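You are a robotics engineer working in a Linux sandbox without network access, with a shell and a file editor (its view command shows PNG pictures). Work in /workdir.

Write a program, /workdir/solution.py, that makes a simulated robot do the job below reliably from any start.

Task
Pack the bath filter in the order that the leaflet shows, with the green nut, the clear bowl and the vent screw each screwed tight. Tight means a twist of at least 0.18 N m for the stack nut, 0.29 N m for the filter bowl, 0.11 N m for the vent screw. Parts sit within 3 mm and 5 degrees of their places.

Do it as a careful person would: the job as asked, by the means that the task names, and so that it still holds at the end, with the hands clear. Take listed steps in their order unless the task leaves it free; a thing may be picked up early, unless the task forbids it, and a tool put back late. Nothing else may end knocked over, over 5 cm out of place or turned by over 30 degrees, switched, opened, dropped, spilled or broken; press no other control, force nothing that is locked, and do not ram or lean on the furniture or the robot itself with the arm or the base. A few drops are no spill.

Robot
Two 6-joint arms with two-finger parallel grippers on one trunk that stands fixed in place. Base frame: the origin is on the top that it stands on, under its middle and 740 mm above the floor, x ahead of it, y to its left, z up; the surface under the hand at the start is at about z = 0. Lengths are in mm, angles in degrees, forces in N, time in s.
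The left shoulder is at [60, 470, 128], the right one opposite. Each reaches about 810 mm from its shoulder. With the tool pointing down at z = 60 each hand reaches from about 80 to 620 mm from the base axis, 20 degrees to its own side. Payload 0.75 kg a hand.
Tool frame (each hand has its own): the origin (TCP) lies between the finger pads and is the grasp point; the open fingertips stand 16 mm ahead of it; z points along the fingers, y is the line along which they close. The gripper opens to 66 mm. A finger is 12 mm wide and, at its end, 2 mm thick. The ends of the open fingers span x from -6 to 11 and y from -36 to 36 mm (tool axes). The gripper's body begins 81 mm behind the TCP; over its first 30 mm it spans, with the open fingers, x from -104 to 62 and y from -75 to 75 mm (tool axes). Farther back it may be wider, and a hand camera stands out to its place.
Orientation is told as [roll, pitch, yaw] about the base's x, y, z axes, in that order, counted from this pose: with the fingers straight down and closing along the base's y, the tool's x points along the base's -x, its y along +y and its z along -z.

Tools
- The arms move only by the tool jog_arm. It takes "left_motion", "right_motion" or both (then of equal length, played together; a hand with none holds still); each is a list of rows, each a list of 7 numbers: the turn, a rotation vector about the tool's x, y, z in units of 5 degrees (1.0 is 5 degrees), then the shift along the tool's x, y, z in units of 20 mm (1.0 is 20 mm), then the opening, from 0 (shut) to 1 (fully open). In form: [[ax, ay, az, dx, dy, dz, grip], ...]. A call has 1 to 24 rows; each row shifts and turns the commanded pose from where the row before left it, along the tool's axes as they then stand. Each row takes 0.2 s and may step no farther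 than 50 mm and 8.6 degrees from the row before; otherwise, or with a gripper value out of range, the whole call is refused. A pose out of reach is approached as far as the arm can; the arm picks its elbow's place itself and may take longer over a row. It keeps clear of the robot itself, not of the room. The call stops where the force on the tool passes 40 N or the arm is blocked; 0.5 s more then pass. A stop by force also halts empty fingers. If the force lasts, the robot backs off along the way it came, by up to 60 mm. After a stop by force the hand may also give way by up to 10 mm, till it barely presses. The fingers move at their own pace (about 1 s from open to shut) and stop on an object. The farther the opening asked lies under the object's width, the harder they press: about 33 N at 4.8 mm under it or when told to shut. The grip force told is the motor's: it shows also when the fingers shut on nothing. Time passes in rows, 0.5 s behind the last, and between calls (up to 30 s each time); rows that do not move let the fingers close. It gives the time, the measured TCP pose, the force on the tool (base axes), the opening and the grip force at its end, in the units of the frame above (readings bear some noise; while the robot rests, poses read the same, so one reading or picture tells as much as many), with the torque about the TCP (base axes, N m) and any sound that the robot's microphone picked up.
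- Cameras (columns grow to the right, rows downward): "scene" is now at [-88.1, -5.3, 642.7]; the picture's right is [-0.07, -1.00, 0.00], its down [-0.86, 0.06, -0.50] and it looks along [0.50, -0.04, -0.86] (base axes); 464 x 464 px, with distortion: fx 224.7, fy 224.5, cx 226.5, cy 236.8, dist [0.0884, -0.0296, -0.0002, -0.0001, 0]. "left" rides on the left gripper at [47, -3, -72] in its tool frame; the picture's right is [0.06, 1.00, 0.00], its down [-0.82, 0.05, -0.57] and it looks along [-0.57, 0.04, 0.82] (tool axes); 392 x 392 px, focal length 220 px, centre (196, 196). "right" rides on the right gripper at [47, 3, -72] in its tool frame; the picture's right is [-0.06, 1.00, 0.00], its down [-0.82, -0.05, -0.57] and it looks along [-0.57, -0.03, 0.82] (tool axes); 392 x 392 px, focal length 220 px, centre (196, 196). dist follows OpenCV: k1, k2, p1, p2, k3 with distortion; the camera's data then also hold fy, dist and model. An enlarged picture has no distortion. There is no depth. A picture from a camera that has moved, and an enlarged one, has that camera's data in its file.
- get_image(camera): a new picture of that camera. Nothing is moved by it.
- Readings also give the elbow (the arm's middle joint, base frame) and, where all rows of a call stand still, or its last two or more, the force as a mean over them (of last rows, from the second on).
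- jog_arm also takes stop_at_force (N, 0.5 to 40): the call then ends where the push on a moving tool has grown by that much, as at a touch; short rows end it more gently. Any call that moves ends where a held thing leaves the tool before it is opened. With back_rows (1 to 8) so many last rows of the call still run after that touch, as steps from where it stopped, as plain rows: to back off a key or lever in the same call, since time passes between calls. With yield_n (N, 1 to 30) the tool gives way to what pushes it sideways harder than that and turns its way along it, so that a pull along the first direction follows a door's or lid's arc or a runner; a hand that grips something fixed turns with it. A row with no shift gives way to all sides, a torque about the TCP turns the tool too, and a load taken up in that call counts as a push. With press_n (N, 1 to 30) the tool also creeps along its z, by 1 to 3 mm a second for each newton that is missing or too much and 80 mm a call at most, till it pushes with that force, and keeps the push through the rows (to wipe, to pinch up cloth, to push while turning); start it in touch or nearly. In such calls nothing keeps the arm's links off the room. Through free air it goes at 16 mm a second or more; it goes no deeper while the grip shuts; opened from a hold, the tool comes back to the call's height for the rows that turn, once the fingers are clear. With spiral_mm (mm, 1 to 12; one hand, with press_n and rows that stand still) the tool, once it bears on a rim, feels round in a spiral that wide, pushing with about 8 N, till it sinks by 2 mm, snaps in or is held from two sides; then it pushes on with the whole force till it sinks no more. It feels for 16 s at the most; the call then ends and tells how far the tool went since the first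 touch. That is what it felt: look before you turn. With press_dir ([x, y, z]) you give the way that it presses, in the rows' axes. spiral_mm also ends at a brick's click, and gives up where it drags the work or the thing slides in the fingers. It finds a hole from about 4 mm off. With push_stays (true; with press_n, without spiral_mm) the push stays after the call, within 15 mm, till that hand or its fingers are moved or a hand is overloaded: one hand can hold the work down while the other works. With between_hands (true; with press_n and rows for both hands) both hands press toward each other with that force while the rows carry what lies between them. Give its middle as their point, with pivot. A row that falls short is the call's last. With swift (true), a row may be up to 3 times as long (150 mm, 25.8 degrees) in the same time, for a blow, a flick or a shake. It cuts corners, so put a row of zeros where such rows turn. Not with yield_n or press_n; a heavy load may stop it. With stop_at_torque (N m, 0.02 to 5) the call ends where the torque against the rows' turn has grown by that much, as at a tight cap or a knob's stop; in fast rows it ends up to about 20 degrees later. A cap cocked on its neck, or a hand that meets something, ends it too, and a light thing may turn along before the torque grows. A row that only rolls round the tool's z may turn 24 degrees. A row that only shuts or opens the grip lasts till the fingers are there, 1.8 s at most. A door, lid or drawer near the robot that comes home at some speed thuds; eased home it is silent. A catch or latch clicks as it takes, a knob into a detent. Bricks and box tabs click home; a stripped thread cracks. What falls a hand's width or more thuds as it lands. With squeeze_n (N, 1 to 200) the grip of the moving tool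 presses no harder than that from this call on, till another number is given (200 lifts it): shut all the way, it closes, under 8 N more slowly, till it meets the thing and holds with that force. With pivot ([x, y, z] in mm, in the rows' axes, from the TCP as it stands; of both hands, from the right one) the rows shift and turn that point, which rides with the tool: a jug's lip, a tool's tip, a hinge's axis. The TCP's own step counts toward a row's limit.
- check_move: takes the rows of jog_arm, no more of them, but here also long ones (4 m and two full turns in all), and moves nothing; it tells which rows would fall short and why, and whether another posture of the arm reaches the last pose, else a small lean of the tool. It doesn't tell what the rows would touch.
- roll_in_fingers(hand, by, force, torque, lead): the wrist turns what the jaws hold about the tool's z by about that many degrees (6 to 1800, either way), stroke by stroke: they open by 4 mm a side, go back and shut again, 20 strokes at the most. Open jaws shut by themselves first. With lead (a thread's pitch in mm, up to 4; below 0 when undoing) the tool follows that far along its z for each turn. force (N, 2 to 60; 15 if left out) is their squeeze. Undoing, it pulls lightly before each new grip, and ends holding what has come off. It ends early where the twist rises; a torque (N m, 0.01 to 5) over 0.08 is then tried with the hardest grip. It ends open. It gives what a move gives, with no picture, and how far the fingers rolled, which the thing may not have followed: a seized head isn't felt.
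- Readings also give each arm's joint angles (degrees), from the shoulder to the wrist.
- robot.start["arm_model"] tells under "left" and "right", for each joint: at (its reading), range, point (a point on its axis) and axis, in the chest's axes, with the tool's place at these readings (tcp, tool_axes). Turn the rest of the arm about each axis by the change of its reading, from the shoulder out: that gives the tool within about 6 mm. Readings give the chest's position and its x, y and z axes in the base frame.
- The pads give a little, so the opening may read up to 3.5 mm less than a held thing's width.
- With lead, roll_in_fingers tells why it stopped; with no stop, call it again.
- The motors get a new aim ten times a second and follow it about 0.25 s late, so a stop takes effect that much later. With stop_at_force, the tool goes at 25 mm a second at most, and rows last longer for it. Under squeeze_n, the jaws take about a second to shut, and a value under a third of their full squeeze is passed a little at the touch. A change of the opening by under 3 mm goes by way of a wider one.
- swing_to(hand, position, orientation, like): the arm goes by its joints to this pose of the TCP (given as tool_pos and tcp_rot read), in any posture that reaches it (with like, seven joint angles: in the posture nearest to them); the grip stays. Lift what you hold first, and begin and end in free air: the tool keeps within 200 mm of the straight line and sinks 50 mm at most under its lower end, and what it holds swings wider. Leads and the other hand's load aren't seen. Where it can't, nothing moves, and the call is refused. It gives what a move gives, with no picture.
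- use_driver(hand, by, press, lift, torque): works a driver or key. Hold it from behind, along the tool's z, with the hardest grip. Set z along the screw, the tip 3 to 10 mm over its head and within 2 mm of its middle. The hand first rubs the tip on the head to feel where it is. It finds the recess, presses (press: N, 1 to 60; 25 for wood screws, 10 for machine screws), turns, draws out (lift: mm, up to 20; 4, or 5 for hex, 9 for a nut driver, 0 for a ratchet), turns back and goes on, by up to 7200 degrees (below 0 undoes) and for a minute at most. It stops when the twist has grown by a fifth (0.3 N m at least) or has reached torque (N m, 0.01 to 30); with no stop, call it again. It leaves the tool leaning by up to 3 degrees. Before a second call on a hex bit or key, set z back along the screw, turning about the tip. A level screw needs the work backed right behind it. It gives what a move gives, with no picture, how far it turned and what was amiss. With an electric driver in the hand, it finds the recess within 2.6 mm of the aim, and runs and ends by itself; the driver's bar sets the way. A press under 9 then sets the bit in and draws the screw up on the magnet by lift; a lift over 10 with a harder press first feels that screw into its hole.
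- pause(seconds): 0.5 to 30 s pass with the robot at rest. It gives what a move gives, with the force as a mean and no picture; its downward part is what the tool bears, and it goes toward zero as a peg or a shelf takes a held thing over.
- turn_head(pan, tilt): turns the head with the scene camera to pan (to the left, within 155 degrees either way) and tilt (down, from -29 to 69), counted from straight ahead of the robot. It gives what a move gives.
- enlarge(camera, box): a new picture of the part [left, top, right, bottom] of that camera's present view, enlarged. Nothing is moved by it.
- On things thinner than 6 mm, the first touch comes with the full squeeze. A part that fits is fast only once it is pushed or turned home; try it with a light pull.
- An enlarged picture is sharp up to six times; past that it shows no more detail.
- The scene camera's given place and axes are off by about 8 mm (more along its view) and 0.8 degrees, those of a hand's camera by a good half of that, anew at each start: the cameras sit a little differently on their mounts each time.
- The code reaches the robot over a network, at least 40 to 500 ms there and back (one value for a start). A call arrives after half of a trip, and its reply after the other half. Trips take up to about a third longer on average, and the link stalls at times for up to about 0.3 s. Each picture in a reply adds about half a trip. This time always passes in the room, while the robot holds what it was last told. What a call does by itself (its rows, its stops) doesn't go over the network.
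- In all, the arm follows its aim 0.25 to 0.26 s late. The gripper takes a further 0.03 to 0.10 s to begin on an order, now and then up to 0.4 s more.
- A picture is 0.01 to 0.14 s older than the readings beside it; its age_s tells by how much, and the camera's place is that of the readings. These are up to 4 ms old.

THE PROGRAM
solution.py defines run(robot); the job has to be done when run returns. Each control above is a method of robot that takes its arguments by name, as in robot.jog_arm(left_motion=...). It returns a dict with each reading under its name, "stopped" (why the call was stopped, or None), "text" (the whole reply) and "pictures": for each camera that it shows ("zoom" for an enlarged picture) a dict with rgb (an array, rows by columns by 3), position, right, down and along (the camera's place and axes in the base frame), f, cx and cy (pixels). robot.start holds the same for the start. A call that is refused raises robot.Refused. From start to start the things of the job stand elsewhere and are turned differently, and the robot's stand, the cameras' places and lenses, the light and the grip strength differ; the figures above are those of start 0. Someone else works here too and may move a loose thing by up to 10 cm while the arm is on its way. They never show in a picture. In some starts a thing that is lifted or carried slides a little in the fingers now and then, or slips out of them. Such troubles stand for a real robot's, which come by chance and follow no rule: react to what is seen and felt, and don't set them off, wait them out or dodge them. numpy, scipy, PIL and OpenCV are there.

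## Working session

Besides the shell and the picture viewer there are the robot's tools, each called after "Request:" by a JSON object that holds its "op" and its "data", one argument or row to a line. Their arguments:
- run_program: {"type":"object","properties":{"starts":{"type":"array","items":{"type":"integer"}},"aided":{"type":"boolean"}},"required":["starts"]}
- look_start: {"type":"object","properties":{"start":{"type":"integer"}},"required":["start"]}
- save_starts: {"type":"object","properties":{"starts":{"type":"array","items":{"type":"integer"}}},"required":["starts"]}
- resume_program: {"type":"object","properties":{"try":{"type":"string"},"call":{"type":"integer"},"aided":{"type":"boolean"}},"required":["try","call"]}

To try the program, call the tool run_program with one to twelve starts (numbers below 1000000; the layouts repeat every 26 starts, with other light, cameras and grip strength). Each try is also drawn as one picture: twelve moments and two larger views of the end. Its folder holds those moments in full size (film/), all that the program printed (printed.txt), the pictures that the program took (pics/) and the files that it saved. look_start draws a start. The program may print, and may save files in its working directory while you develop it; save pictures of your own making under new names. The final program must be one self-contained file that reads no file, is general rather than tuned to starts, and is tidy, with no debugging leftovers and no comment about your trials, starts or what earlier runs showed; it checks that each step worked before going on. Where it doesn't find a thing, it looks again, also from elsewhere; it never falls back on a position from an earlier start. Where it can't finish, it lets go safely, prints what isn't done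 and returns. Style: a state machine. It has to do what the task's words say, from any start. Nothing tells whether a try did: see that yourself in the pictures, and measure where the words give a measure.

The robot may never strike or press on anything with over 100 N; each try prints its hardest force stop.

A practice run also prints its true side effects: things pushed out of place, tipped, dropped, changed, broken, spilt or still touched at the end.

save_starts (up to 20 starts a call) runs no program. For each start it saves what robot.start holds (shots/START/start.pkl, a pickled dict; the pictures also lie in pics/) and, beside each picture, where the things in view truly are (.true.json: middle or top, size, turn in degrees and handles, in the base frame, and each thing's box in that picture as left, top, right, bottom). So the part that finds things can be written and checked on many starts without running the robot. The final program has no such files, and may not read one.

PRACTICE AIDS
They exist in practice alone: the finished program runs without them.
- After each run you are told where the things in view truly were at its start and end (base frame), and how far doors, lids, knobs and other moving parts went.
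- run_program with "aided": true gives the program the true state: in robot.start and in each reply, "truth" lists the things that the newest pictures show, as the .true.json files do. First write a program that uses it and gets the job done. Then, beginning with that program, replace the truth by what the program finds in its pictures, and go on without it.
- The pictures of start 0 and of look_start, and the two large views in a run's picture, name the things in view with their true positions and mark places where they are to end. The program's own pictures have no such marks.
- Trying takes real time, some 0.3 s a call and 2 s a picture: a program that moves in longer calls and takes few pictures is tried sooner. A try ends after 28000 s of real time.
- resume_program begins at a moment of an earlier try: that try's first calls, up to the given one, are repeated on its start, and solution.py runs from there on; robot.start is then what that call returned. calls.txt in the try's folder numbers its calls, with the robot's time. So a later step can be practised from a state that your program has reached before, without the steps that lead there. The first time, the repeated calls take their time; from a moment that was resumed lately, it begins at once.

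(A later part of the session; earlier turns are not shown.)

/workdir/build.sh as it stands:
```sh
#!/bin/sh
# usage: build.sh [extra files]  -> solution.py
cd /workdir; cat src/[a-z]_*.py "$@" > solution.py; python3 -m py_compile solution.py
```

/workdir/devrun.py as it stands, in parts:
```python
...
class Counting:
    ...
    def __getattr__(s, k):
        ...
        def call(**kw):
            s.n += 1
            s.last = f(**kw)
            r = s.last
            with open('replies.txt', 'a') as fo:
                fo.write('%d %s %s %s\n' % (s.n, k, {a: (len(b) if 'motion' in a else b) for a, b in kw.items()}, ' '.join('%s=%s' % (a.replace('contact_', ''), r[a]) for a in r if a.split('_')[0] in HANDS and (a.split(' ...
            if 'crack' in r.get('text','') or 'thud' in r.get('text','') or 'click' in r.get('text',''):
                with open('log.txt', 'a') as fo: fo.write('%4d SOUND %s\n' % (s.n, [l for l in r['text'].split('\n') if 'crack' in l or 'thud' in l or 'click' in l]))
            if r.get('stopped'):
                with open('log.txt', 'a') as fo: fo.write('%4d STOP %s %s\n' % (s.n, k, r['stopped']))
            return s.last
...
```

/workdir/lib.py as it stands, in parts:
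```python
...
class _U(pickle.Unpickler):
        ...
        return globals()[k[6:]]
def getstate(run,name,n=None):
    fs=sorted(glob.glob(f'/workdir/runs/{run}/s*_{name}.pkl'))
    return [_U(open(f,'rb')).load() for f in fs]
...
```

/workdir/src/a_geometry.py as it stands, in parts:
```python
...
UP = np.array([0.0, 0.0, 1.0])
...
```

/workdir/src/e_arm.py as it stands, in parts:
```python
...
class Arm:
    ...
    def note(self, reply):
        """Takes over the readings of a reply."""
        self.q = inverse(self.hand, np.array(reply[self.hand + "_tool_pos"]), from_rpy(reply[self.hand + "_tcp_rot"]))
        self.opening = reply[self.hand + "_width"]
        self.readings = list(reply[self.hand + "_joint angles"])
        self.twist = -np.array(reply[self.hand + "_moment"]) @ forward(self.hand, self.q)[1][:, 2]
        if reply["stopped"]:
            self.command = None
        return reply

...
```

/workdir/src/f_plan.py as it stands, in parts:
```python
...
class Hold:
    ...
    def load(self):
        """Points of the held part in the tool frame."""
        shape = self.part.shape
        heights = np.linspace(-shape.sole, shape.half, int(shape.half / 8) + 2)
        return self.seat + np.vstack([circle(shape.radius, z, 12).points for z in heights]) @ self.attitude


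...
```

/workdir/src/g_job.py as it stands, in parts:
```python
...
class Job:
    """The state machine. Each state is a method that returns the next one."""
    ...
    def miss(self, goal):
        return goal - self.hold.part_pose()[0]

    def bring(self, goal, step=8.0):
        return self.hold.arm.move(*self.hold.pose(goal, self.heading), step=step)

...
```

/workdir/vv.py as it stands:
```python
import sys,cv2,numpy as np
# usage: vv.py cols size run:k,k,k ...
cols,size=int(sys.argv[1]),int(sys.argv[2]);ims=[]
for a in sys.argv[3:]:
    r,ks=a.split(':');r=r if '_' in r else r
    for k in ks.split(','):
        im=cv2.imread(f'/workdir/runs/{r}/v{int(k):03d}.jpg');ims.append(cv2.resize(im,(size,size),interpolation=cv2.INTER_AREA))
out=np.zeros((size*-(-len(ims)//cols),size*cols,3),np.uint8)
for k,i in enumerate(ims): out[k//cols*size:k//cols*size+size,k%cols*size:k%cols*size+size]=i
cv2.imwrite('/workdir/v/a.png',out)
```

Request:
{"op": "run_program", "data": {
  "starts": [1,3,8,11,0,2,14,22]
}}

```text
start 1: the program ran to its end; ended at 1560 s after 1533 calls; force stops 0; side effects: none; picture: runs/037_start1/film.png
truly, at the start (base frame, mm): seal ring middle [425.0, 0.0, 14.0], turned -90.0 degrees; grid disc middle [494.0, 132.0, 4.0], turned 112.0 degrees; felt pad middle [132.0, -92.0, 4.0], turned 54.0 degrees; grid disc middle [285.0, 20.0, 4.0], turned 83.0 degrees; carbon pad middle [267.0, -48.0, 4.0], turned 95.0 degrees; grid disc middle [364.0, 89.0, 4.0], turned 127.0 degrees; felt pad middle [44.0, -340.0, 4.0], turned 151.0 degrees; grid disc middle [197.0, 88.0, 4.0], turned -84.0 degrees; carbon pad middle [426.0, -99.0, 4.0], turned 149.0 degrees; grid disc middle [389.0, -270.0, 4.0], turned 36.0 degrees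; felt pad middle [211.0, -401.0, 4.0], turned 52.0 degrees; press disc middle [277.0, -294.0, 4.0], turned 27.0 degrees; stack nut middle [229.0, -127.0, 7.0], turned -9.0 degrees; filter bowl middle [310.0, -415.0, 65.0], turned 109.0 degrees; vent screw middle [391.0, -346.0, 11.0], turned 66.0 degrees; trial rack middle [305.0, 430.0, 70.0], turned -90.0 degrees
truly, at the end (base frame, mm): seal ring middle [315.0, -150.0, 32.0], turned -113.0 degrees; grid disc middle [494.0, 132.0, 4.0], turned 112.0 degrees; felt pad middle [315.0, -150.0, 56.0], turned 28.0 degrees; grid disc middle [315.0, -150.0, 64.0], turned 75.0 degrees; carbon pad middle [315.0, -151.0, 72.0], turned 81.0 degrees; grid disc middle [364.0, 89.0, 4.0], turned 127.0 degrees; felt pad middle [44.0, -340.0, 4.0], turned 151.0 degrees; grid disc middle [315.0, -151.0, 80.0], turned -107.0 degrees; carbon pad middle [426.0, -99.0, 4.0], turned 149.0 degrees; grid disc middle [315.0, -150.0, 48.0], turned 57.0 degrees; felt pad middle [197.0, -266.0, 4.0], turned -175.0 degrees; press disc middle [277.0, -294.0, 4.0], turned 27.0 degrees; stack nut middle [229.0, -127.0, 7.0], turned -9.0 degrees; filter bowl middle [310.0, -415.0, 65.0], turned 109.0 degrees; vent screw middle [391.0, -346.0, 11.0], turned 66.0 degrees; trial rack middle [305.0, 430.0, 70.0], turned -90.0 degrees
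Not done: felt pad, grid disc, carbon pad, grid disc, felt pad, press disc, stack nut, filter bowl, vent screw
ended at step 6

start 3: the program ran to its end; ended at 1455 s after 752 calls; force stops 4, the hardest at 57 N; side effects: none; picture: runs/037_start3/film.png
truly, at the start (base frame, mm): seal ring middle [425.0, 150.0, 14.0], turned -90.0 degrees; grid disc middle [309.0, 132.0, 4.0], turned -33.0 degrees; felt pad middle [366.0, -343.0, 4.0], turned -133.0 degrees; grid disc middle [175.0, 55.0, 4.0], turned -161.0 degrees; carbon pad middle [350.0, -226.0, 4.0], turned 9.0 degrees; grid disc middle [273.0, 225.0, 4.0], turned -17.0 degrees; felt pad middle [231.0, -121.0, 4.0], turned -81.0 degrees; grid disc middle [352.0, -107.0, 4.0], turned 28.0 degrees; carbon pad middle [387.0, 48.0, 4.0], turned -54.0 degrees; grid disc middle [399.0, 255.0, 4.0], turned 171.0 degrees; felt pad middle [65.0, -207.0, 4.0], turned 105.0 degrees; press disc middle [155.0, -99.0, 4.0], turned 123.0 degrees; stack nut middle [424.0, -39.0, 7.0], turned -90.0 degrees; filter bowl middle [246.0, -200.0, 65.0], turned -96.0 degrees; vent screw middle [94.0, 94.0, 11.0], turned -25.0 degrees; trial strip middle [283.0, 345.0, 14.0], turned -89.0 degrees
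truly, at the end (base frame, mm): seal ring middle [315.0, 0.0, 32.0], turned -72.0 degrees; grid disc middle [315.0, 0.0, 64.0], turned -43.0 degrees; felt pad middle [315.0, 0.0, 88.0], turned -111.0 degrees; grid disc middle [316.0, 0.0, 48.0], turned -177.0 degrees; carbon pad middle [315.0, 0.0, 72.0], turned -8.0 degrees; grid disc middle [316.0, 0.0, 112.0], turned -48.0 degrees; felt pad middle [315.0, 0.0, 56.0], turned -72.0 degrees; grid disc middle [315.0, 0.0, 96.0], turned 31.0 degrees; carbon pad middle [315.0, 1.0, 104.0], turned 12.0 degrees; grid disc middle [315.0, 0.0, 80.0], turned 140.0 degrees; felt pad middle [315.0, 0.0, 120.0], turned 64.0 degrees; press disc middle [315.0, 0.0, 128.0], turned 109.0 degrees; stack nut middle [315.0, 0.0, 138.0], turned 117.0 degrees; filter bowl middle [315.0, 0.0, 99.0], turned 172.0 degrees; vent screw middle [315.0, 0.0, 168.0], turned -150.0 degrees; trial rack middle [305.0, 580.0, 70.0], turned -90.0 degrees
The filter is packed, and its nut, bowl and vent screw are tight.
ended at step 15

start 8: the program ran to its end; ended at 1990 s after 1009 calls; force stops 2, the hardest at 47 N; side effects: none; picture: runs/037_start8/film.png
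truly, at the start (base frame, mm): seal ring middle [475.0, 150.0, 14.0], turned -90.0 degrees; grid disc middle [160.0, 76.0, 4.0], turned 139.0 degrees; felt pad middle [456.0, -210.0, 4.0], turned 57.0 degrees; grid disc middle [275.0, 75.0, 4.0], turned -5.0 degrees; carbon pad middle [190.0, -277.0, 4.0], turned 83.0 degrees; grid disc middle [479.0, 20.0, 4.0], turned -12.0 degrees; felt pad middle [384.0, -104.0, 4.0], turned 6.0 degrees; grid disc middle [359.0, 126.0, 4.0], turned -6.0 degrees; carbon pad middle [480.0, -110.0, 4.0], turned 40.0 degrees; grid disc middle [350.0, -180.0, 4.0], turned 134.0 degrees; felt pad middle [154.0, -126.0, 4.0], turned -26.0 degrees; press disc middle [489.0, -331.0, 4.0], turned 125.0 degrees; stack nut middle [361.0, 208.0, 7.0], turned -73.0 degrees; filter bowl middle [291.0, -35.0, 65.0], turned 171.0 degrees; vent screw middle [311.0, -107.0, 11.0], turned -27.0 degrees; trial strip middle [299.0, 342.0, 14.0], turned -93.0 degrees
truly, at the end (base frame, mm): seal ring middle [365.0, 0.0, 32.0], turned -78.0 degrees; grid disc middle [365.0, 0.0, 80.0], turned 125.0 degrees; felt pad middle [365.0, 0.0, 88.0], turned 80.0 degrees; grid disc middle [365.0, -1.0, 48.0], turned 6.0 degrees; carbon pad middle [365.0, 0.0, 104.0], turned 118.0 degrees; grid disc middle [365.0, 0.0, 64.0], turned -23.0 degrees; felt pad middle [365.0, 0.0, 56.0], turned 14.0 degrees; grid disc middle [365.0, -1.0, 96.0], turned -12.0 degrees; carbon pad middle [365.0, 0.0, 72.0], turned 56.0 degrees; grid disc middle [365.0, -1.0, 112.0], turned 147.0 degrees; felt pad middle [365.0, 0.0, 120.0], turned -53.0 degrees; press disc middle [365.0, -1.0, 128.0], turned 173.0 degrees; stack nut middle [365.0, 0.0, 139.0], turned 109.0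 degrees; filter bowl middle [365.0, 0.0, 99.0], turned 133.0 degrees; vent screw middle [365.0, 0.0, 168.0], turned -82.0 degrees; rectifier middle [285.0, -635.0, 59.0], turned -90.0 degrees
The filter is packed, and its nut, bowl and vent screw are tight.
ended at step 15

start 11: the program ran to its end; ended at 1446 s after 727 calls; force stops 0; side effects: none; picture: runs/037_start11/film.png
truly, at the start (base frame, mm): seal ring middle [475.0, 100.0, 14.0], turned -90.0 degrees; grid disc middle [466.0, -83.0, 4.0], turned 109.0 degrees; felt pad middle [260.0, -32.0, 4.0], turned 89.0 degrees; grid disc middle [363.0, 126.0, 4.0], turned -68.0 degrees; carbon pad middle [305.0, -279.0, 4.0], turned -153.0 degrees; grid disc middle [501.0, 210.0, 4.0], turned -46.0 degrees; felt pad middle [171.0, 7.0, 4.0], turned 144.0 degrees; grid disc middle [229.0, 94.0, 4.0], turned 94.0 degrees; carbon pad middle [166.0, -186.0, 4.0], turned 50.0 degrees; grid disc middle [384.0, 43.0, 4.0], turned -1.0 degrees; felt pad middle [357.0, -179.0, 4.0], turned 46.0 degrees; press disc middle [91.0, -220.0, 4.0], turned 21.0 degrees; stack nut middle [467.0, -184.0, 7.0], turned -158.0 degrees; filter bowl middle [429.0, -312.0, 65.0], turned 100.0 degrees; vent screw middle [258.0, -362.0, 11.0], turned -106.0 degrees; trial strip middle [299.0, 292.0, 14.0], turned -93.0 degrees
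truly, at the end (base frame, mm): seal ring middle [365.0, -49.0, 32.0], turned -69.0 degrees; grid disc middle [365.0, -50.0, 112.0], turned 49.0 degrees; felt pad middle [365.0, -49.0, 56.0], turned 77.0 degrees; grid disc middle [365.0, -50.0, 64.0], turned -76.0 degrees; carbon pad middle [365.0, -50.0, 104.0], turned -138.0 degrees; grid disc middle [365.0, -51.0, 80.0], turned -78.0 degrees; felt pad middle [365.0, -51.0, 88.0], turned 121.0 degrees; grid disc middle [365.0, -50.0, 48.0], turned 75.0 degrees; carbon pad middle [365.0, -51.0, 72.0], turned 71.0 degrees; grid disc middle [365.0, -51.0, 96.0], turned 10.0 degrees; felt pad middle [365.0, -50.0, 120.0], turned 56.0 degrees; press disc middle [366.0, -50.0, 128.0], turned -18.0 degrees; stack nut middle [365.0, -50.0, 138.0], turned -14.0 degrees; filter bowl middle [365.0, -50.0, 99.0], turned 109.0 degrees; vent screw middle [365.0, -50.0, 168.0], turned -102.0 degrees; trial rack middle [355.0, 530.0, 70.0], turned -90.0 degrees
The filter is packed, and its nut, bowl and vent screw are tight.
ended at step 15

start 0: the program ran to its end; ended at 1302 s after 743 calls; force stops 1, the hardest at 48 N; side effects: none; picture: runs/037_start0/film.png
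truly, at the start (base frame, mm): seal ring middle [475.0, 100.0, 14.0], turned -90.0 degrees; grid disc middle [361.0, 166.0, 4.0], turned -105.0 degrees; felt pad middle [330.0, -359.0, 4.0], turned 174.0 degrees; grid disc middle [315.0, 66.0, 4.0], turned -96.0 degrees; carbon pad middle [195.0, -247.0, 4.0], turned 160.0 degrees; grid disc middle [187.0, -43.0, 4.0], turned -109.0 degrees; felt pad middle [408.0, 93.0, 4.0], turned -14.0 degrees; grid disc middle [438.0, 181.0, 4.0], turned -64.0 degrees; carbon pad middle [419.0, -140.0, 4.0], turned -101.0 degrees; grid disc middle [239.0, 189.0, 4.0], turned 37.0 degrees; felt pad middle [210.0, -327.0, 4.0], turned 160.0 degrees; press disc middle [316.0, -238.0, 4.0], turned -115.0 degrees; stack nut middle [461.0, -17.0, 7.0], turned -99.0 degrees; filter bowl middle [455.0, -234.0, 65.0], turned -99.0 degrees; vent screw middle [254.0, 69.0, 11.0], turned -8.0 degrees; trial strip middle [333.0, 295.0, 14.0], turned -89.0 degrees
truly, at the end (base frame, mm): seal ring middle [365.0, -50.0, 32.0], turned -70.0 degrees; grid disc middle [365.0, -49.0, 64.0], turned -128.0 degrees; felt pad middle [365.0, -49.0, 88.0], turned -165.0 degrees; grid disc middle [365.0, -50.0, 96.0], turned -109.0 degrees; carbon pad middle [365.0, -50.0, 72.0], turned 145.0 degrees; grid disc middle [365.0, -50.0, 48.0], turned -91.0 degrees; felt pad middle [365.0, -50.0, 56.0], turned -14.0 degrees; grid disc middle [366.0, -50.0, 80.0], turned -81.0 degrees; carbon pad middle [365.0, -49.0, 104.0], turned -59.0 degrees; grid disc middle [365.0, -49.0, 112.0], turned 22.0 degrees; felt pad middle [365.0, -50.0, 120.0], turned 121.0 degrees; press disc middle [365.0, -49.0, 128.0], turned -103.0 degrees; stack nut middle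 [365.0, -50.0, 139.0], turned 13.0 degrees; filter bowl middle [365.0, -50.0, 99.0], turned -98.0 degrees; vent screw middle [365.0, -50.0, 168.0], turned -126.0 degrees; trial rack middle [355.0, 530.0, 70.0], turned -90.0 degrees
The filter is packed, and its nut, bowl and vent screw are tight.
ended at step 15

start 2: the program ran to its end; ended at 1524 s after 805 calls; force stops 1, the hardest at 51 N; side effects: none; picture: runs/037_start2/film.png
truly, at the start (base frame, mm): seal ring middle [475.0, 100.0, 14.0], turned -90.0 degrees; grid disc middle [104.0, -10.0, 4.0], turned -82.0 degrees; felt pad middle [364.0, -173.0, 4.0], turned -150.0 degrees; grid disc middle [179.0, 132.0, 4.0], turned 97.0 degrees; carbon pad middle [291.0, -222.0, 4.0], turned 111.0 degrees; grid disc middle [256.0, -14.0, 4.0], turned -32.0 degrees; felt pad middle [170.0, -123.0, 4.0], turned -105.0 degrees; grid disc middle [524.0, 198.0, 4.0], turned 54.0 degrees; carbon pad middle [66.0, -199.0, 4.0], turned -32.0 degrees; grid disc middle [419.0, 200.0, 4.0], turned 99.0 degrees; felt pad middle [445.0, -210.0, 4.0], turned 31.0 degrees; press disc middle [438.0, -298.0, 4.0], turned -11.0 degrees; stack nut middle [339.0, 87.0, 7.0], turned -169.0 degrees; filter bowl middle [185.0, -241.0, 65.0], turned 58.0 degrees; vent screw middle [248.0, 117.0, 11.0], turned 55.0 degrees; trial strip middle [299.0, 292.0, 14.0], turned -93.0 degrees
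truly, at the end (base frame, mm): seal ring middle [366.0, -51.0, 32.0], turned -73.0 degrees; grid disc middle [365.0, -50.0, 64.0], turned -103.0 degrees; felt pad middle [365.0, -49.0, 56.0], turned -144.0 degrees; grid disc middle [366.0, -50.0, 80.0], turned 75.0 degrees; carbon pad middle [365.0, -51.0, 104.0], turned 60.0 degrees; grid disc middle [365.0, -50.0, 48.0], turned -45.0 degrees; felt pad middle [365.0, -50.0, 120.0], turned -85.0 degrees; grid disc middle [365.0, -50.0, 112.0], turned 23.0 degrees; carbon pad middle [365.0, -50.0, 72.0], turned 9.0 degrees; grid disc middle [365.0, -51.0, 96.0], turned 76.0 degrees; felt pad middle [366.0, -50.0, 88.0], turned 33.0 degrees; press disc middle [365.0, -49.0, 128.0], turned 34.0 degrees; stack nut middle [365.0, -50.0, 139.0], turned 138.0 degrees; filter bowl middle [365.0, -50.0, 99.0], turned 42.0 degrees; vent screw middle [365.0, -50.0, 168.0], turned -55.0 degrees; trial rack middle [355.0, 530.0, 70.0], turned -90.0 degrees
The filter is packed, and its nut, bowl and vent screw are tight.
ended at step 15

start 14: the program ran to its end; ended at 1299 s after 702 calls; force stops 1, the hardest at 40 N; side effects: none; picture: runs/037_start14/film.png
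truly, at the start (base frame, mm): seal ring middle [425.0, 150.0, 14.0], turned -90.0 degrees; grid disc middle [161.0, 57.0, 4.0], turned 17.0 degrees; felt pad middle [241.0, -209.0, 4.0], turned -87.0 degrees; grid disc middle [205.0, 217.0, 4.0], turned -70.0 degrees; carbon pad middle [377.0, -175.0, 4.0], turned -67.0 degrees; grid disc middle [199.0, -129.0, 4.0], turned 22.0 degrees; felt pad middle [345.0, 112.0, 4.0], turned 167.0 degrees; grid disc middle [283.0, -130.0, 4.0], turned 80.0 degrees; carbon pad middle [426.0, 58.0, 4.0], turned 12.0 degrees; grid disc middle [254.0, 125.0, 4.0], turned -174.0 degrees; felt pad middle [388.0, -78.0, 4.0], turned 104.0 degrees; press disc middle [404.0, -273.0, 4.0], turned 74.0 degrees; stack nut middle [148.0, -211.0, 7.0], turned -11.0 degrees; filter bowl middle [70.0, -262.0, 65.0], turned -176.0 degrees; vent screw middle [117.0, -27.0, 11.0], turned -89.0 degrees; trial strip middle [283.0, 345.0, 14.0], turned -89.0 degrees
truly, at the end (base frame, mm): seal ring middle [315.0, 0.0, 32.0], turned -73.0 degrees; grid disc middle [315.0, 0.0, 48.0], turned -4.0 degrees; felt pad middle [315.0, 0.0, 88.0], turned -81.0 degrees; grid disc middle [315.0, 0.0, 112.0], turned -82.0 degrees; carbon pad middle [315.0, 0.0, 104.0], turned -51.0 degrees; grid disc middle [315.0, 0.0, 96.0], turned 16.0 degrees; felt pad middle [315.0, 0.0, 56.0], turned 156.0 degrees; grid disc middle [315.0, 0.0, 80.0], turned 84.0 degrees; carbon pad middle [315.0, 1.0, 72.0], turned 31.0 degrees; grid disc middle [315.0, 0.0, 64.0], turned 173.0 degrees; felt pad middle [316.0, 0.0, 120.0], turned 106.0 degrees; press disc middle [315.0, 0.0, 128.0], turned 106.0 degrees; stack nut middle [315.0, 0.0, 138.0], turned -138.0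 degrees; filter bowl middle [315.0, 0.0, 99.0], turned 113.0 degrees; vent screw middle [315.0, 0.0, 168.0], turned 147.0 degrees; trial rack middle [305.0, 580.0, 70.0], turned -90.0 degrees
The filter is packed, and its nut, bowl and vent screw are tight.
ended at step 15

start 22: the program ran to its end; ended at 1493 s after 943 calls; force stops 2, the hardest at 54 N; side effects: none; picture: runs/037_start22/film.png
truly, at the start (base frame, mm): seal ring middle [475.0, 100.0, 14.0], turned -90.0 degrees; grid disc middle [361.0, 84.0, 4.0], turned 96.0 degrees; felt pad middle [320.0, -256.0, 4.0], turned -18.0 degrees; grid disc middle [80.0, 43.0, 4.0], turned -80.0 degrees; carbon pad middle [389.0, -317.0, 4.0], turned -95.0 degrees; grid disc middle [275.0, -177.0, 4.0], turned 14.0 degrees; felt pad middle [142.0, -90.0, 4.0], turned 82.0 degrees; grid disc middle [473.0, 10.0, 4.0], turned 29.0 degrees; carbon pad middle [251.0, 18.0, 4.0], turned 111.0 degrees; grid disc middle [419.0, 186.0, 4.0], turned 59.0 degrees; felt pad middle [215.0, 113.0, 4.0], turned -166.0 degrees; press disc middle [128.0, -272.0, 4.0], turned 149.0 degrees; stack nut middle [213.0, -171.0, 7.0], turned 2.0 degrees; filter bowl middle [457.0, -149.0, 65.0], turned -50.0 degrees; vent screw middle [278.0, -85.0, 11.0], turned 57.0 degrees; trial strip middle [299.0, 292.0, 14.0], turned -93.0 degrees
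truly, at the end (base frame, mm): seal ring middle [365.0, -50.0, 32.0], turned -74.0 degrees; grid disc middle [365.0, -50.0, 64.0], turned 77.0 degrees; felt pad middle [365.0, -50.0, 120.0], turned -14.0 degrees; grid disc middle [365.0, -50.0, 112.0], turned -35.0 degrees; carbon pad middle [365.0, -50.0, 104.0], turned -76.0 degrees; grid disc middle [365.0, -50.0, 96.0], turned 2.0 degrees; felt pad middle [366.0, -50.0, 56.0], turned 59.0 degrees; grid disc middle [366.0, -50.0, 48.0], turned 33.0 degrees; carbon pad middle [365.0, -50.0, 72.0], turned 95.0 degrees; grid disc middle [365.0, -50.0, 80.0], turned 40.0 degrees; felt pad middle [365.0, -51.0, 88.0], turned 167.0 degrees; press disc middle [365.0, -50.0, 128.0], turned -168.0 degrees; stack nut middle [365.0, -50.0, 138.0], turned 160.0 degrees; filter bowl middle [365.0, -50.0, 99.0], turned -41.0 degrees; vent screw middle [365.0, -50.0, 168.0], turned -150.0 degrees; trial rack middle [355.0, 530.0, 70.0], turned -90.0 degrees
The filter is packed, and its nut, bowl and vent screw are tight.
ended at step 15
```

```bash
cd /workdir; cat > dig.py <<'EOF'
import sys,re,glob
from collections import Counter
for run in sys.argv[1:]:
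  for d in sorted(glob.glob(f'/workdir/runs/{run}*'),key=lambda d:int(d.split('start')[1])):
    L=open(d+'/log.txt').read().split('\n');out=[];st='';step=0;cnt=Counter();tw={};pl={}
    for i,l in enumerate(L):
        w=l.split()
        if len(w)<3: continue
        if w[2]=='==':
            st,step=w[3],int(w[4]);cnt[st,step]+=1
            if st in('back_off','lost','search','set_aside','give_up') or (st in('align','inspect','survey') and cnt[st,step]>1): out.append(f'{st}{step}@{w[0]}')
        elif w[1]=='STOP' and 'torque' not in l: out.append(f'STOP[{st}{step}@{w[0]}:{"F" if "force on" in l else "push" if "push" in l else l[20:70]}]')
        elif w[1]=='SOUND': out.append(f'SOUND[{st}{step}@{w[0]} {l[12:60]}]')
        elif w[2]=='twist': tw.setdefault(step,[]).append(w[4])
        elif w[2]=='placed' and '(' in l:
            v=re.findall(r'-?\d+\.?\d*',l.split('placed')[1]); pl[step]=(float(v[2]),float(v[5]))
        elif w[2]=='held':
            v=re.findall(r'-?\d+\.?\d*',l.split('held')[1])
            if len(v)<7 or float(v[4])>5 or float(v[6])<0.5: out.append(f'held{step}@{w[0]}={v[1:]}')
    print(d.split('/')[-1],' '.join(out));print('    tw',{k:' '.join(v[-5:]) for k,v in tw.items()},'placed',{k:v for k,v in pl.items() if k in(0,12,13,14) or abs(v[0])>2 or v[1]<0.55})
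EOF
python3 dig.py 037
```

```text
037_start0 align0@69 align0@81 align0@89 align2@161 STOP[lower2@172:F] set_aside12@438 held13@574=['-0.68', '-0.54', '6.41', '1.37', '0.58', '0.48'] STOP[start_thread14@661:F]
    tw {12: '0.45', 13: '0.58', 14: '0.21 0.20 0.22 0.21 0.28'} placed {0: (-0.38, 0.6), 7: (-2.65, 0.92), 12: (-0.34, 0.64), 13: (-0.16, 0.46), 14: (-0.35, 0.58)}
037_start1 align2@141 align6@271 align6@284 align6@297 align6@310 align6@323 align6@333 align6@343 align6@353 align6@366 align6@376 align6@389 align6@402 align6@415 align6@428 set_aside6@434 align6@457 align6@470 align6@483 align6@496 align6@509 align6@522 align6@535 align6@547 align6@557 align6@567 align6@577 align6@590 align6@603 align6@613 align6@626 set_aside6@632 align6@659 align6@673 align6@686 align6@696 align6@707 align6@720 align6@733 align6@743 align6@753 align6@766 align6@776 align6@789 align6@802 align6@815 align6@828 set_aside6@834 align6@855 align6@868 align6@881 align6@894 align6@907 align6@920 align6@933 align6@946 align6@959 align6@972 align6@985 align6@998 align6@1011 align6@1024 align6@1037 set_aside6@1043 align6@1070 align6@1084 align6@1097 align6@1110 align6@1123 align6@1136 align6@1149 align6@1162 align6@1175 align6@1188 align6@1201 align6@1214 align6@1227 align6@1240 align6@1253 set_aside6@1259 align6@1293 held6@1298=['9.4', '1.08', '0.16', '6.53', '0.75', '0.64'] set_aside6@1299 align6@1331 align6@1345 align6@1358 align6@1371 align6@1384 align6@1397 align6@1410 align6@1423 align6@1436 align6@1449 align6@1462 align6@1472 align6@1485 align6@1498 align6@1511 set_aside6@1517 give_up6@1532
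    tw {} placed {0: (-0.65, 0.6)}
037_start2 align2@144 STOP[lower4@224:F] align6@294 held6@299=['0.27', '-0.4', '-0.58', '5.41', '0.70', '0.54'] align6@307 align6@316 set_aside12@475 set_aside14@692 STOP[start_thread14@722:F]
    tw {12: '0.47', 13: '0.69', 14: '0.28'} placed {0: (-0.49, 0.62), 7: (-3.5, 0.92), 9: (-2.26, 0.85), 12: (2.05, 0.66), 13: (-0.17, 0.48), 14: (-0.08, 0.61)}
037_start3 STOP[lower0@69:F] align2@133 align2@144 align2@153 STOP[lower5@244:F] STOP[lower6@283:F] search10@387 STOP[start_thread14@663:F] STOP[start_thread14@665:F]
    tw {12: '0.74', 13: '0.81', 14: '0.38'} placed {0: (-0.89, 0.52), 12: (0.86, 0.5), 13: (0.35, 0.45), 14: (-0.05, 0.5)}
037_start8 align0@69 align0@80 align0@90 align0@99 align0@108 align0@117 align0@130 align0@144 align0@157 align0@170 align0@180 align0@193 align0@201 align0@214 set_aside0@220 align0@236 align0@245 align0@253 align0@261 align0@269 align0@277 align2@354 align4@429 STOP[lower4@440:F] search6@491 align7@556 STOP[screw12@724:opped in row 2 (left hand): the held thing left th] inspect12@822 STOP[screw13@895:F] STOP[start_thread14@933:F]
    tw {12: '0.58', 13: '0.09 0.11 0.53', 14: '0.20 0.24 0.30'} placed {0: (-0.9, 0.58), 7: (-3.65, 0.9), 9: (-2.11, 0.81), 11: (-3.17, 0.94), 12: (-0.44, 0.68), 13: (0.1, 0.5), 14: (-0.39, 0.52)}
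037_start11 align0@68 align0@78 align0@86 align4@215 align5@251 align7@317 STOP[start_thread14@649:F]
    tw {12: '0.56', 13: '0.67', 14: '0.36'} placed {0: (-0.49, 0.59), 3: (-2.26, 0.77), 7: (-2.33, 0.92), 11: (-2.54, 0.92), 12: (0.13, 0.58), 13: (-0.08, 0.42), 14: (-0.25, 0.59)}
037_start14 align0@69 align3@160 STOP[lower4@200:F] held13@531=['1.81', '0.06', '7.16', '0.22', '0.55', '0.49'] STOP[start_thread14@622:F]
    tw {12: '0.47', 13: '0.68', 14: '0.41'} placed {0: (0.15, 0.5), 12: (0.2, 0.62), 13: (1.04, 0.42), 14: (-0.18, 0.61)}
037_start22 align0@72 align0@81 align0@91 align0@99 align0@112 align0@123 align0@131 align0@140 align0@148 align0@158 align0@168 align0@177 align0@185 align0@195 set_aside0@201 align0@217 align0@231 align5@416 align5@426 held5@431=['-0.21', '0.31', '0.06', '6.17', '0.68', '0.78'] align5@437 STOP[lower6@473:F] STOP[grasp11@620:F] back_off11@620 STOP[start_thread14@866:F]
    tw {12: '0.53', 13: '0.07 0.65', 14: '0.42'} placed {0: (-0.4, 0.55), 3: (-2.33, 0.92), 6: (0.28, 0.52), 7: (-3.4, 0.92), 11: (-2.71, 0.92), 12: (-0.79, 0.69), 13: (-0.16, 0.45), 14: (0.01, 0.61)}
```

```bash
cd /workdir; awk '$1>=240 && $1<=345' runs/037_start1/log.txt | grep -v "rod \[v\|==" | cut -c1-110 | head -70; echo; awk '$1>=52 && $1<=112' runs/037_start8/log.txt | grep -v "rod \[v\|==" | cut -c1-110
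```

```text
 245    0.0 choose felt pad right [ 210.1  -401.46    4.  ] 6.50 -65.46 24.00 False
 248    0.0 look ([0.54 1.36 0.42], 1.00, 1.00) () [v34]
 250    0.0 rod ([ 0.15  0.36 -0.04], 1.00, 0.89) [v35]
 251  364.0   sink [-0.35 -1.09 -3.49]
 252  364.8   sink [-0.44 -1.05 -3.39]
 253  365.6   centre [-0.49 -0.91 -3.29]
 254  367.3 shut 37.50 [-0.91  0.29 -3.08]
 263    0.0   error right [-0.43  0.41 -0.39]
 263    0.0   error left [-0.23 -0.1  -0.66]
 263    0.0 held 37.50 ([-0.05  1.13 -1.8 ], 0.53, 0.72, 0.80)
 265  383.5   sink [-5.79 -0.58 -7.82]
 265  383.5   centre [-5.79 -0.58 -7.82]
 266  384.4   centre [-4.26  0.71 -7.07]
 267  385.2   centre [-0.61 -1.13 -5.52]
 268  386.1   centre [-4.96 -0.59 -7.39]
 269  386.9   centre [-0.93  0.05 -5.63]
 271  389.2 entered [-5.77 -0.08 -2.45]
 276    0.0   error right [-0.61  0.54 -0.23]
 276    0.0   error left [-0.12 -0.05  0.19]
 276    0.0 held 37.50 ([-0.28  0.14  0.59], 1.47, 0.72, 0.65)
 278  394.1   sink [-5.95 -1.05 -8.24]
 278  394.1   centre [-5.95 -1.05 -8.24]
 279  394.9   centre [-4.69 -0.76 -7.21]
 280  395.6   centre [-1.69 -0.51 -5.57]
 281  396.4   centre [-2.99  0.36 -6.22]
 282  397.2   centre [-1.8  -1.22 -5.69]
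 284  399.5 entered [-6.07  1.08 -1.71]
 289    0.0   error right [-0.43  0.4  -0.02]
 289    0.0   error left [-0.03 -0.01  2.07]
 289    0.0 held 37.50 ([-0.09  0.34  0.05], 1.07, 0.72, 0.70)
 291  404.1   sink [-6.77 -0.62 -9.03]
 291  404.1   centre [-6.77 -0.62 -9.03]
 292  405.1   centre [-2.89  0.33 -6.3 ]
 293  405.9   centre [-3.9   0.38 -6.94]
 294  406.7   centre [-1.36  0.03 -5.73]
 295  407.4   centre [-4.1  -0.16 -6.94]
 297  409.8 entered [-5.96 -0.57 -2.45]
 302    0.0   error right [-0.53  0.49 -0.06]
 302    0.0   error left [-0.22 -0.1   0.13]
 302    0.0 held 37.50 ([-0.08  0.42  0.47], 1.32, 0.73, 0.75)
 304  414.4   sink [-6.68  0.58 -6.64]
 304  414.4   centre [-6.68  0.58 -6.64]
 305  415.2   centre [-3.06 -0.1  -5.01]
 306  416.1   centre [-3.43  0.84 -5.52]
 307  416.9   centre [-1.45 -0.83 -4.74]
 308  417.7   centre [-2.72 -0.3  -5.29]
 310  420.1 entered [-6.08 -0.02 -3.62]
 315    0.0   error right [-0.51  0.47  0.34]
 315    0.0   error left [-0.29 -0.12  1.96]
 315    0.0 held 37.50 ([0.23 0.26 0.24], 1.38, 0.73, 0.73)
 317  425.0   sink [-6.09 -0.38 -6.97]
 317  425.0   centre [-6.09 -0.38 -6.97]
 318  425.8   centre [-4.34  0.65 -6.  ]
 319  426.6   centre [-0.09 -0.61 -4.54]
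 320  427.5   centre [-3.22 -0.2  -5.76]
 321  428.3   centre [-1.7   0.29 -5.01]
 323  430.6 entered [-5.68  0.42 -1.81]
 328    0.0   error right [-0.47  0.43 -0.13]
 328    0.0   error left [-0.07 -0.03  0.11]
 328    0.0 held 37.50 ([-0.94 -0.28  0.4 ], 0.35, 0.72, 0.66)
 330  435.3   sink [-4.95  1.51 -6.69]
 330  435.3   centre [-4.95  1.51 -6.69]
 331  436.1   centre [-3.92  1.47 -5.84]
 332  436.9   centre [ 0.24  0.3  -4.  ]
 333  438.5 entered [-4.96 -0.07 -0.94]
 338    0.0   error right [-0.49  0.46 -0.26]
 338    0.0   error left [-0.19 -0.08  0.12]
 338    0.0 held 37.50 ([-0.2   0.42  0.28], 0.92, 0.72, 0.66)
 340  443.2   sink [-6.21 -0.06 -6.66]
 340  443.2   centre [-6.21 -0.06 -6.66]

  52    0.0 rod ([-0.53  2.4   2.63], 1.00, 0.91) [v2]
  53  135.0   sink [0.3  0.66 0.06]
  53  135.0   centre [0.3  0.66 0.06]
  54  137.0 shut 55.60 [ 1.03 -0.14  0.56]
  62    0.0   error left [-1.03 -0.72 -0.42]
  62    0.0   error right [-0.14  0.09 -0.7 ]
  62    0.0 held 55.60 ([-2.7  -0.4   1.51], 0.35, 0.76, 0.60)
  64  157.2   sink [ 1.34 -0.28  0.23]
  64  157.2   centre [ 1.34 -0.28  0.23]
  65  158.3   centre [ 0.68 -0.54  0.35]
  66  159.5   centre [ 0.14 -0.59  0.05]
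  67  160.6   centre [ 0.14 -0.59 -0.05]
  68  161.8   centre [ 0.08 -0.44 -0.15]
  69  163.7 entered [-2.56 -0.3  -0.66]
  74    0.0   error left [-0.68 -0.47 -0.3 ]
  74    0.0   error right [-0.29  0.19 -0.18]
  74    0.0 held 55.60 ([-0.37  0.58  0.22], 0.14, 0.75, 0.62)
  76  171.3   sink [ 0.24 -1.06  0.59]
  76  171.3   centre [ 0.24 -1.06  0.59]
  77  172.5   centre [ 0.02 -0.82  0.69]
  78  173.6   centre [-0.2  -0.79  0.49]
  79  174.8   centre [ 0.18 -0.42  0.49]
  80  176.7 entered [-3.63 -0.56 -2.03]
  85    0.0   error left [-0.62 -0.44 -0.14]
  85    0.0   error right [-0.51  0.34 -0.28]
  85    0.0 held 55.60 ([-0.6  -0.02  0.18], 0.05, 0.75, 0.60)
  87  184.7   sink [ 0.51 -0.78  0.84]
  87  184.7   centre [ 0.51 -0.78  0.84]
  88  185.8   centre [0.68 0.84 0.92]
  89  187.0   centre [0.19 0.3  0.62]
  90  188.9 entered [-4.02 -0.25 -2.91]
  95    0.0   error left [-0.94 -0.66 -0.33]
  95    0.0   error right [-0.46  0.3  -0.27]
  95    0.0 held 55.60 ([ 0.56 -0.45  0.59], 0.32, 0.76, 0.59)
  97  196.2   sink [ 1.14 -0.75  0.92]
  97  196.2   centre [ 1.14 -0.75  0.92]
  98  197.4   centre [ 0.29 -0.36  1.32]
  99  199.4 entered [-3.75 -0.14 -1.14]
 104    0.0   error left [-0.67 -0.47 -0.49]
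 104    0.0   error right [-0.54  0.35 -0.09]
 104    0.0 held 55.40 ([-0.78  0.32  0.48], 0.36, 0.75, 0.61)
 106  207.0   sink [ 0.67 -1.49  0.85]
 106  207.0   centre [ 0.67 -1.49  0.85]
 107  208.2   centre [-0.39 -0.13  0.84]
 108  210.1 entered [-4.04 -0.   -2.51]
```

```bash
cd /workdir; sed -n '255,271p' runs/037_start1/replies.txt | grep right_tool | sed 's/right_//g; s/tool_pos/p/; s/tcp_rot/r/; s/moment.*joint angles/q/' | cut -c1-200; echo; sed -n '222,230p' runs/037_start1/replies.txt | grep right_tool | sed 's/right_//g; s/tool_pos/p/; s/tcp_rot/r/; s/moment.*joint angles/q/' | cut -c1-200; python3 - <<'EOF'
from lib import *
for n in (241,254,263,284,402,1037):
    f=sorted(glob.glob(f'runs/037_start1/s{n:04d}_*.pkl'))
    if f: j=_U(open(f[0],'rb')).load()[0]; print(n,j.arms['right'].trim.round(2).tolist(), j.hold.seat, j.hold.lean)
EOF
grep -n "^ 263.*rod\|^ 276.*rod" runs/037_start1/log.txt; python3 vv.py 3 400 037_start1:35,36,37
```

```text
255 jog_arm {'motion': 4} p=[217.9, -394.2, 68.8] r=[-0.5, -24.6, -64.3] force=[1.1, -0.8, -7.1] q=[50.8, -19.5, 0.0, 146.5, -24.0, 66.5, 127.5]
256 jog_arm {'motion': 24} p=[306.8, -174.7, 207.0] r=[1.2, -19.8, 41.3] force=[-5.6, -6.0, -2.0] q=[51.2, -7.5, 0.0, 104.8, -2.3, 63.1, 10.3]
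257 jog_arm {'motion': 3} p=[317.2, -150.8, 201.9] r=[-0.9, -23.4, 53.0] force=[1.2, 0.2, 5.7] q=[51.2, -4.8, 0.0, 103.7, -0.2, 57.7, -1.5]
258 jog_arm {'motion': 1} p=[316.2, -153.3, 202.0] r=[-0.6, -22.9, 53.1] force=[7.4, 9.9, 2.2] q=[50.9, -5.0, 0.0, 103.9, 0.3, 58.2, -2.1]
264 jog_arm {'motion': 3} p=[318.1, -153.5, 188.8] r=[-0.2, -23.4, 53.1] force=[0.5, 0.4, 5.5] q=[50.4, -4.6, 0.0, 106.1, 1.0, 55.3, -3.1]
265 jog_arm {'motion': 3} p=[317.3, -152.9, 182.4] r=[-0.1, -23.9, 53.0] force=[6.7, 7.7, 3.6] q=[50.5, -4.6, 0.0, 107.5, 1.2, 53.3, -3.0]
266 jog_arm {'motion': 1} p=[317.4, -154.8, 181.7] r=[-0.1, -23.5, 52.8] force=[-0.1, -0.2, 0.5] q=[50.3, -4.6, 0.0, 107.5, 1.1, 53.7, -3.0]
267 jog_arm {'motion': 1} p=[313.9, -156.3, 180.3] r=[-0.2, -22.4, 53.0] force=[0.0, -2.0, -2.3] q=[50.6, -4.6, 0.0, 107.5, 0.9, 54.7, -2.8]
268 jog_arm {'motion': 1} p=[316.8, -153.5, 182.0] r=[-0.2, -23.7, 52.8] force=[1.9, 1.9, 2.1] q=[50.6, -4.6, 0.0, 107.5, 0.8, 53.5, -2.5]
269 jog_arm {'motion': 1} p=[315.0, -156.8, 180.4] r=[-0.1, -22.5, 52.5] force=[-0.6, -1.5, -2.8] q=[50.5, -4.6, 0.0, 107.5, 0.8, 54.7, -2.3]
270 jog_arm {'motion': 1} p=[317.2, -154.5, 181.8] r=[-0.2, -23.5, 52.5] force=[2.0, 2.3, 2.6] q=[50.5, -4.6, 0.0, 107.5, 0.8, 53.7, -2.4]
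271 jog_arm {'motion': 5} p=[317.6, -153.3, 172.9] r=[-0.1, -24.6, 52.4] force=[1.5, 2.4, 5.3] q=[50.5, -4.6, 0.0, 109.5, 0.8, 50.6, -2.3]

223 jog_arm {'motion': 3} p=[316.1, -156.1, 180.9] r=[-0.4, -23.5, 53.1] force=[0.2, 0.7, 5.4] q=[50.5, -5.0, 0.0, 108.1, 0.8, 53.4, -2.9]
224 jog_arm {'motion': 2} p=[316.8, -156.4, 171.3] r=[-0.6, -23.6, 53.0] force=[0.0, 0.1, 5.8] q=[50.5, -4.5, 0.0, 109.5, 0.6, 51.4, -2.7]
225 jog_arm {'motion': 1} p=[315.4, -157.9, 170.2] r=[-0.5, -23.0, 53.0] force=[-4.8, -4.8, -4.9] q=[50.5, -4.5, 0.0, 109.5, 0.6, 52.1, -2.7]
226 jog_arm {'motion': 1} p=[316.6, -155.3, 171.4] r=[-0.7, -23.8, 53.3] force=[0.5, 0.4, -1.5] q=[50.6, -4.5, 0.0, 109.5, 0.5, 51.3, -2.9]
227 jog_arm {'motion': 1} p=[315.8, -156.9, 171.0] r=[-0.7, -23.3, 53.2] force=[-1.7, -3.0, -3.7] q=[50.6, -4.5, 0.0, 109.5, 0.4, 51.8, -2.7]
228 jog_arm {'motion': 1} p=[315.5, -156.6, 171.1] r=[-0.8, -23.3, 53.2] force=[-1.7, -1.2, -1.2] q=[50.7, -4.5, 0.0, 109.5, 0.3, 51.8, -2.6]
229 jog_arm {'motion': 1} p=[315.5, -156.5, 171.2] r=[-0.8, -23.3, 53.2] force=[-1.9, -2.5, -1.5] q=[50.7, -4.5, 0.0, 109.5, 0.3, 51.8, -2.6]
230 jog_arm {'motion': 5} p=[315.2, -156.2, 160.5] r=[-0.7, -24.4, 53.3] force=[3.7, 5.7, 2.7] q=[50.7, -4.5, 0.0, 111.9, 0.5, 48.3, -2.7]
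201: 263    0.0 rod [v36]
202: 263    0.0 rod [v37]
215: 276    0.0 rod [v38]
216: 276    0.0 rod [v39]Traceback (most recent call last):
  File "<stdin>", line 4, in <module>
NameError: name '_U' is not defined
```

View /workdir/v/a.png

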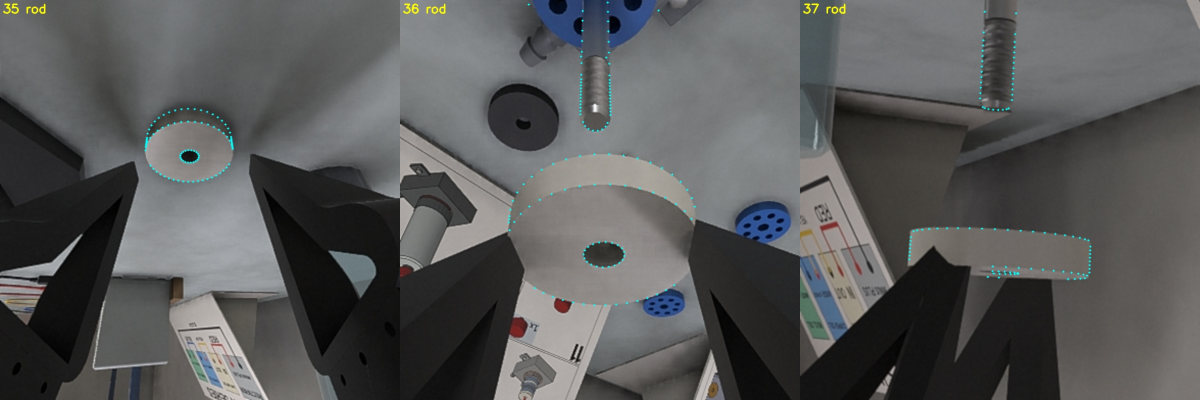

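```bash
cd /workdir; sed -i 's/^def getstate/U=_U\ndef getstate/' lib.py; python3 - <<'EOF'
s=open('/workdir/devrun.py').read()
s=s.replace("""            if r.get('stopped'):""","""            odd = [l for l in r.get('text', '').split('\\n') if k != 'check_move' and any(w in l for w in ('short', 'reach', 'body', 'slid', 'slip'))]
            if odd:
                with open('log.txt', 'a') as fo: fo.write('%4d ODD %s %s\\n' % (s.n, k, odd))
            if r.get('stopped'):""")
open('/workdir/devrun.py','w').write(s)
s=open('/workdir/dig.py').read()
s=s.replace("        elif w[1]=='SOUND'","        elif w[1]=='ODD': out.append(f'ODD[{st}{step}@{w[0]}]')\n        elif w[1]=='SOUND'")
open('/workdir/dig.py','w').write(s)
EOF
ls runs/037_start1 | grep "^s02[45]"; cat > x3.py <<'EOF'

RESUME='/workdir/runs/037_start1/s0248_grasp.pkl'; STATE='exp'
def exp(self):
    arm = self.hold.arm; part = self.hold.part
    self.bring(part.centre + 15 * UP)
    r = self.bring(part.centre, 6)
    self.log(repr(r['text'])); self.log(list(r)); self.log(arm.trim, self.miss(part.centre))
    r = self.bring(part.centre + 45 * UP)
    self.log(repr(r['text'])); self.log(arm.trim, self.miss(part.centre + 45 * UP))
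    r = self.bring(part.centre + 65 * UP); self.log(arm.trim, self.miss(part.centre + 65 * UP))
    arm.command = None
    r = self.bring(part.centre + 85 * UP); self.log(arm.trim, self.miss(part.centre + 85 * UP))
Job.exp = exp
EOF
./build.sh devrun.py x3.py
```

```text
s0245_approach.pkl
s0248_grasp.pkl
s0255_carry.pkl
s0257_align.pkl
```

Request:
{"op": "resume_program", "data": {
  "try": "037_start1",
  "call": 248
}}

```text
start 1: the program ran to its end; ended at 368 s after 6 calls; force stops 0; side effects: none; picture: runs/038_start1/film.png
truly, at the start (base frame, mm): seal ring middle [425.0, 0.0, 14.0], turned -90.0 degrees; grid disc middle [494.0, 132.0, 4.0], turned 112.0 degrees; felt pad middle [132.0, -92.0, 4.0], turned 54.0 degrees; grid disc middle [285.0, 20.0, 4.0], turned 83.0 degrees; carbon pad middle [267.0, -48.0, 4.0], turned 95.0 degrees; grid disc middle [364.0, 89.0, 4.0], turned 127.0 degrees; felt pad middle [44.0, -340.0, 4.0], turned 151.0 degrees; grid disc middle [197.0, 88.0, 4.0], turned -84.0 degrees; carbon pad middle [426.0, -99.0, 4.0], turned 149.0 degrees; grid disc middle [389.0, -270.0, 4.0], turned 36.0 degrees; felt pad middle [211.0, -401.0, 4.0], turned 52.0 degrees; press disc middle [277.0, -294.0, 4.0], turned 27.0 degrees; stack nut middle [229.0, -127.0, 7.0], turned -9.0 degrees; filter bowl middle [310.0, -415.0, 65.0], turned 109.0 degrees; vent screw middle [391.0, -346.0, 11.0], turned 66.0 degrees; trial rack middle [305.0, 430.0, 70.0], turned -90.0 degrees
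truly, at the end (base frame, mm): seal ring middle [315.0, -150.0, 32.0], turned -113.0 degrees; grid disc middle [494.0, 132.0, 4.0], turned 112.0 degrees; grid disc middle [315.0, -150.0, 64.0], turned 75.0 degrees; grid disc middle [364.0, 89.0, 4.0], turned 127.0 degrees; felt pad middle [44.0, -340.0, 4.0], turned 151.0 degrees; grid disc middle [315.0, -151.0, 80.0], turned -107.0 degrees; carbon pad middle [426.0, -99.0, 4.0], turned 149.0 degrees; felt pad middle [211.0, -401.0, 4.0], turned 52.0 degrees; press disc middle [277.0, -294.0, 4.0], turned 27.0 degrees; stack nut middle [229.0, -127.0, 7.0], turned -9.0 degrees; filter bowl middle [310.0, -415.0, 65.0], turned 109.0 degrees; vent screw middle [391.0, -346.0, 11.0], turned 66.0 degrees; trial rack middle [305.0, 430.0, 70.0], turned -90.0 degrees; rack hanger middle [185.0, 430.0, 66.0], turned -88.0 degrees; rack leaflet middle [579.0, 430.0, 133.0], turned -90.0 degrees; thumb nut middle [185.0, 280.0, 7.0], turned -90.0 degrees
ended at step 6
```

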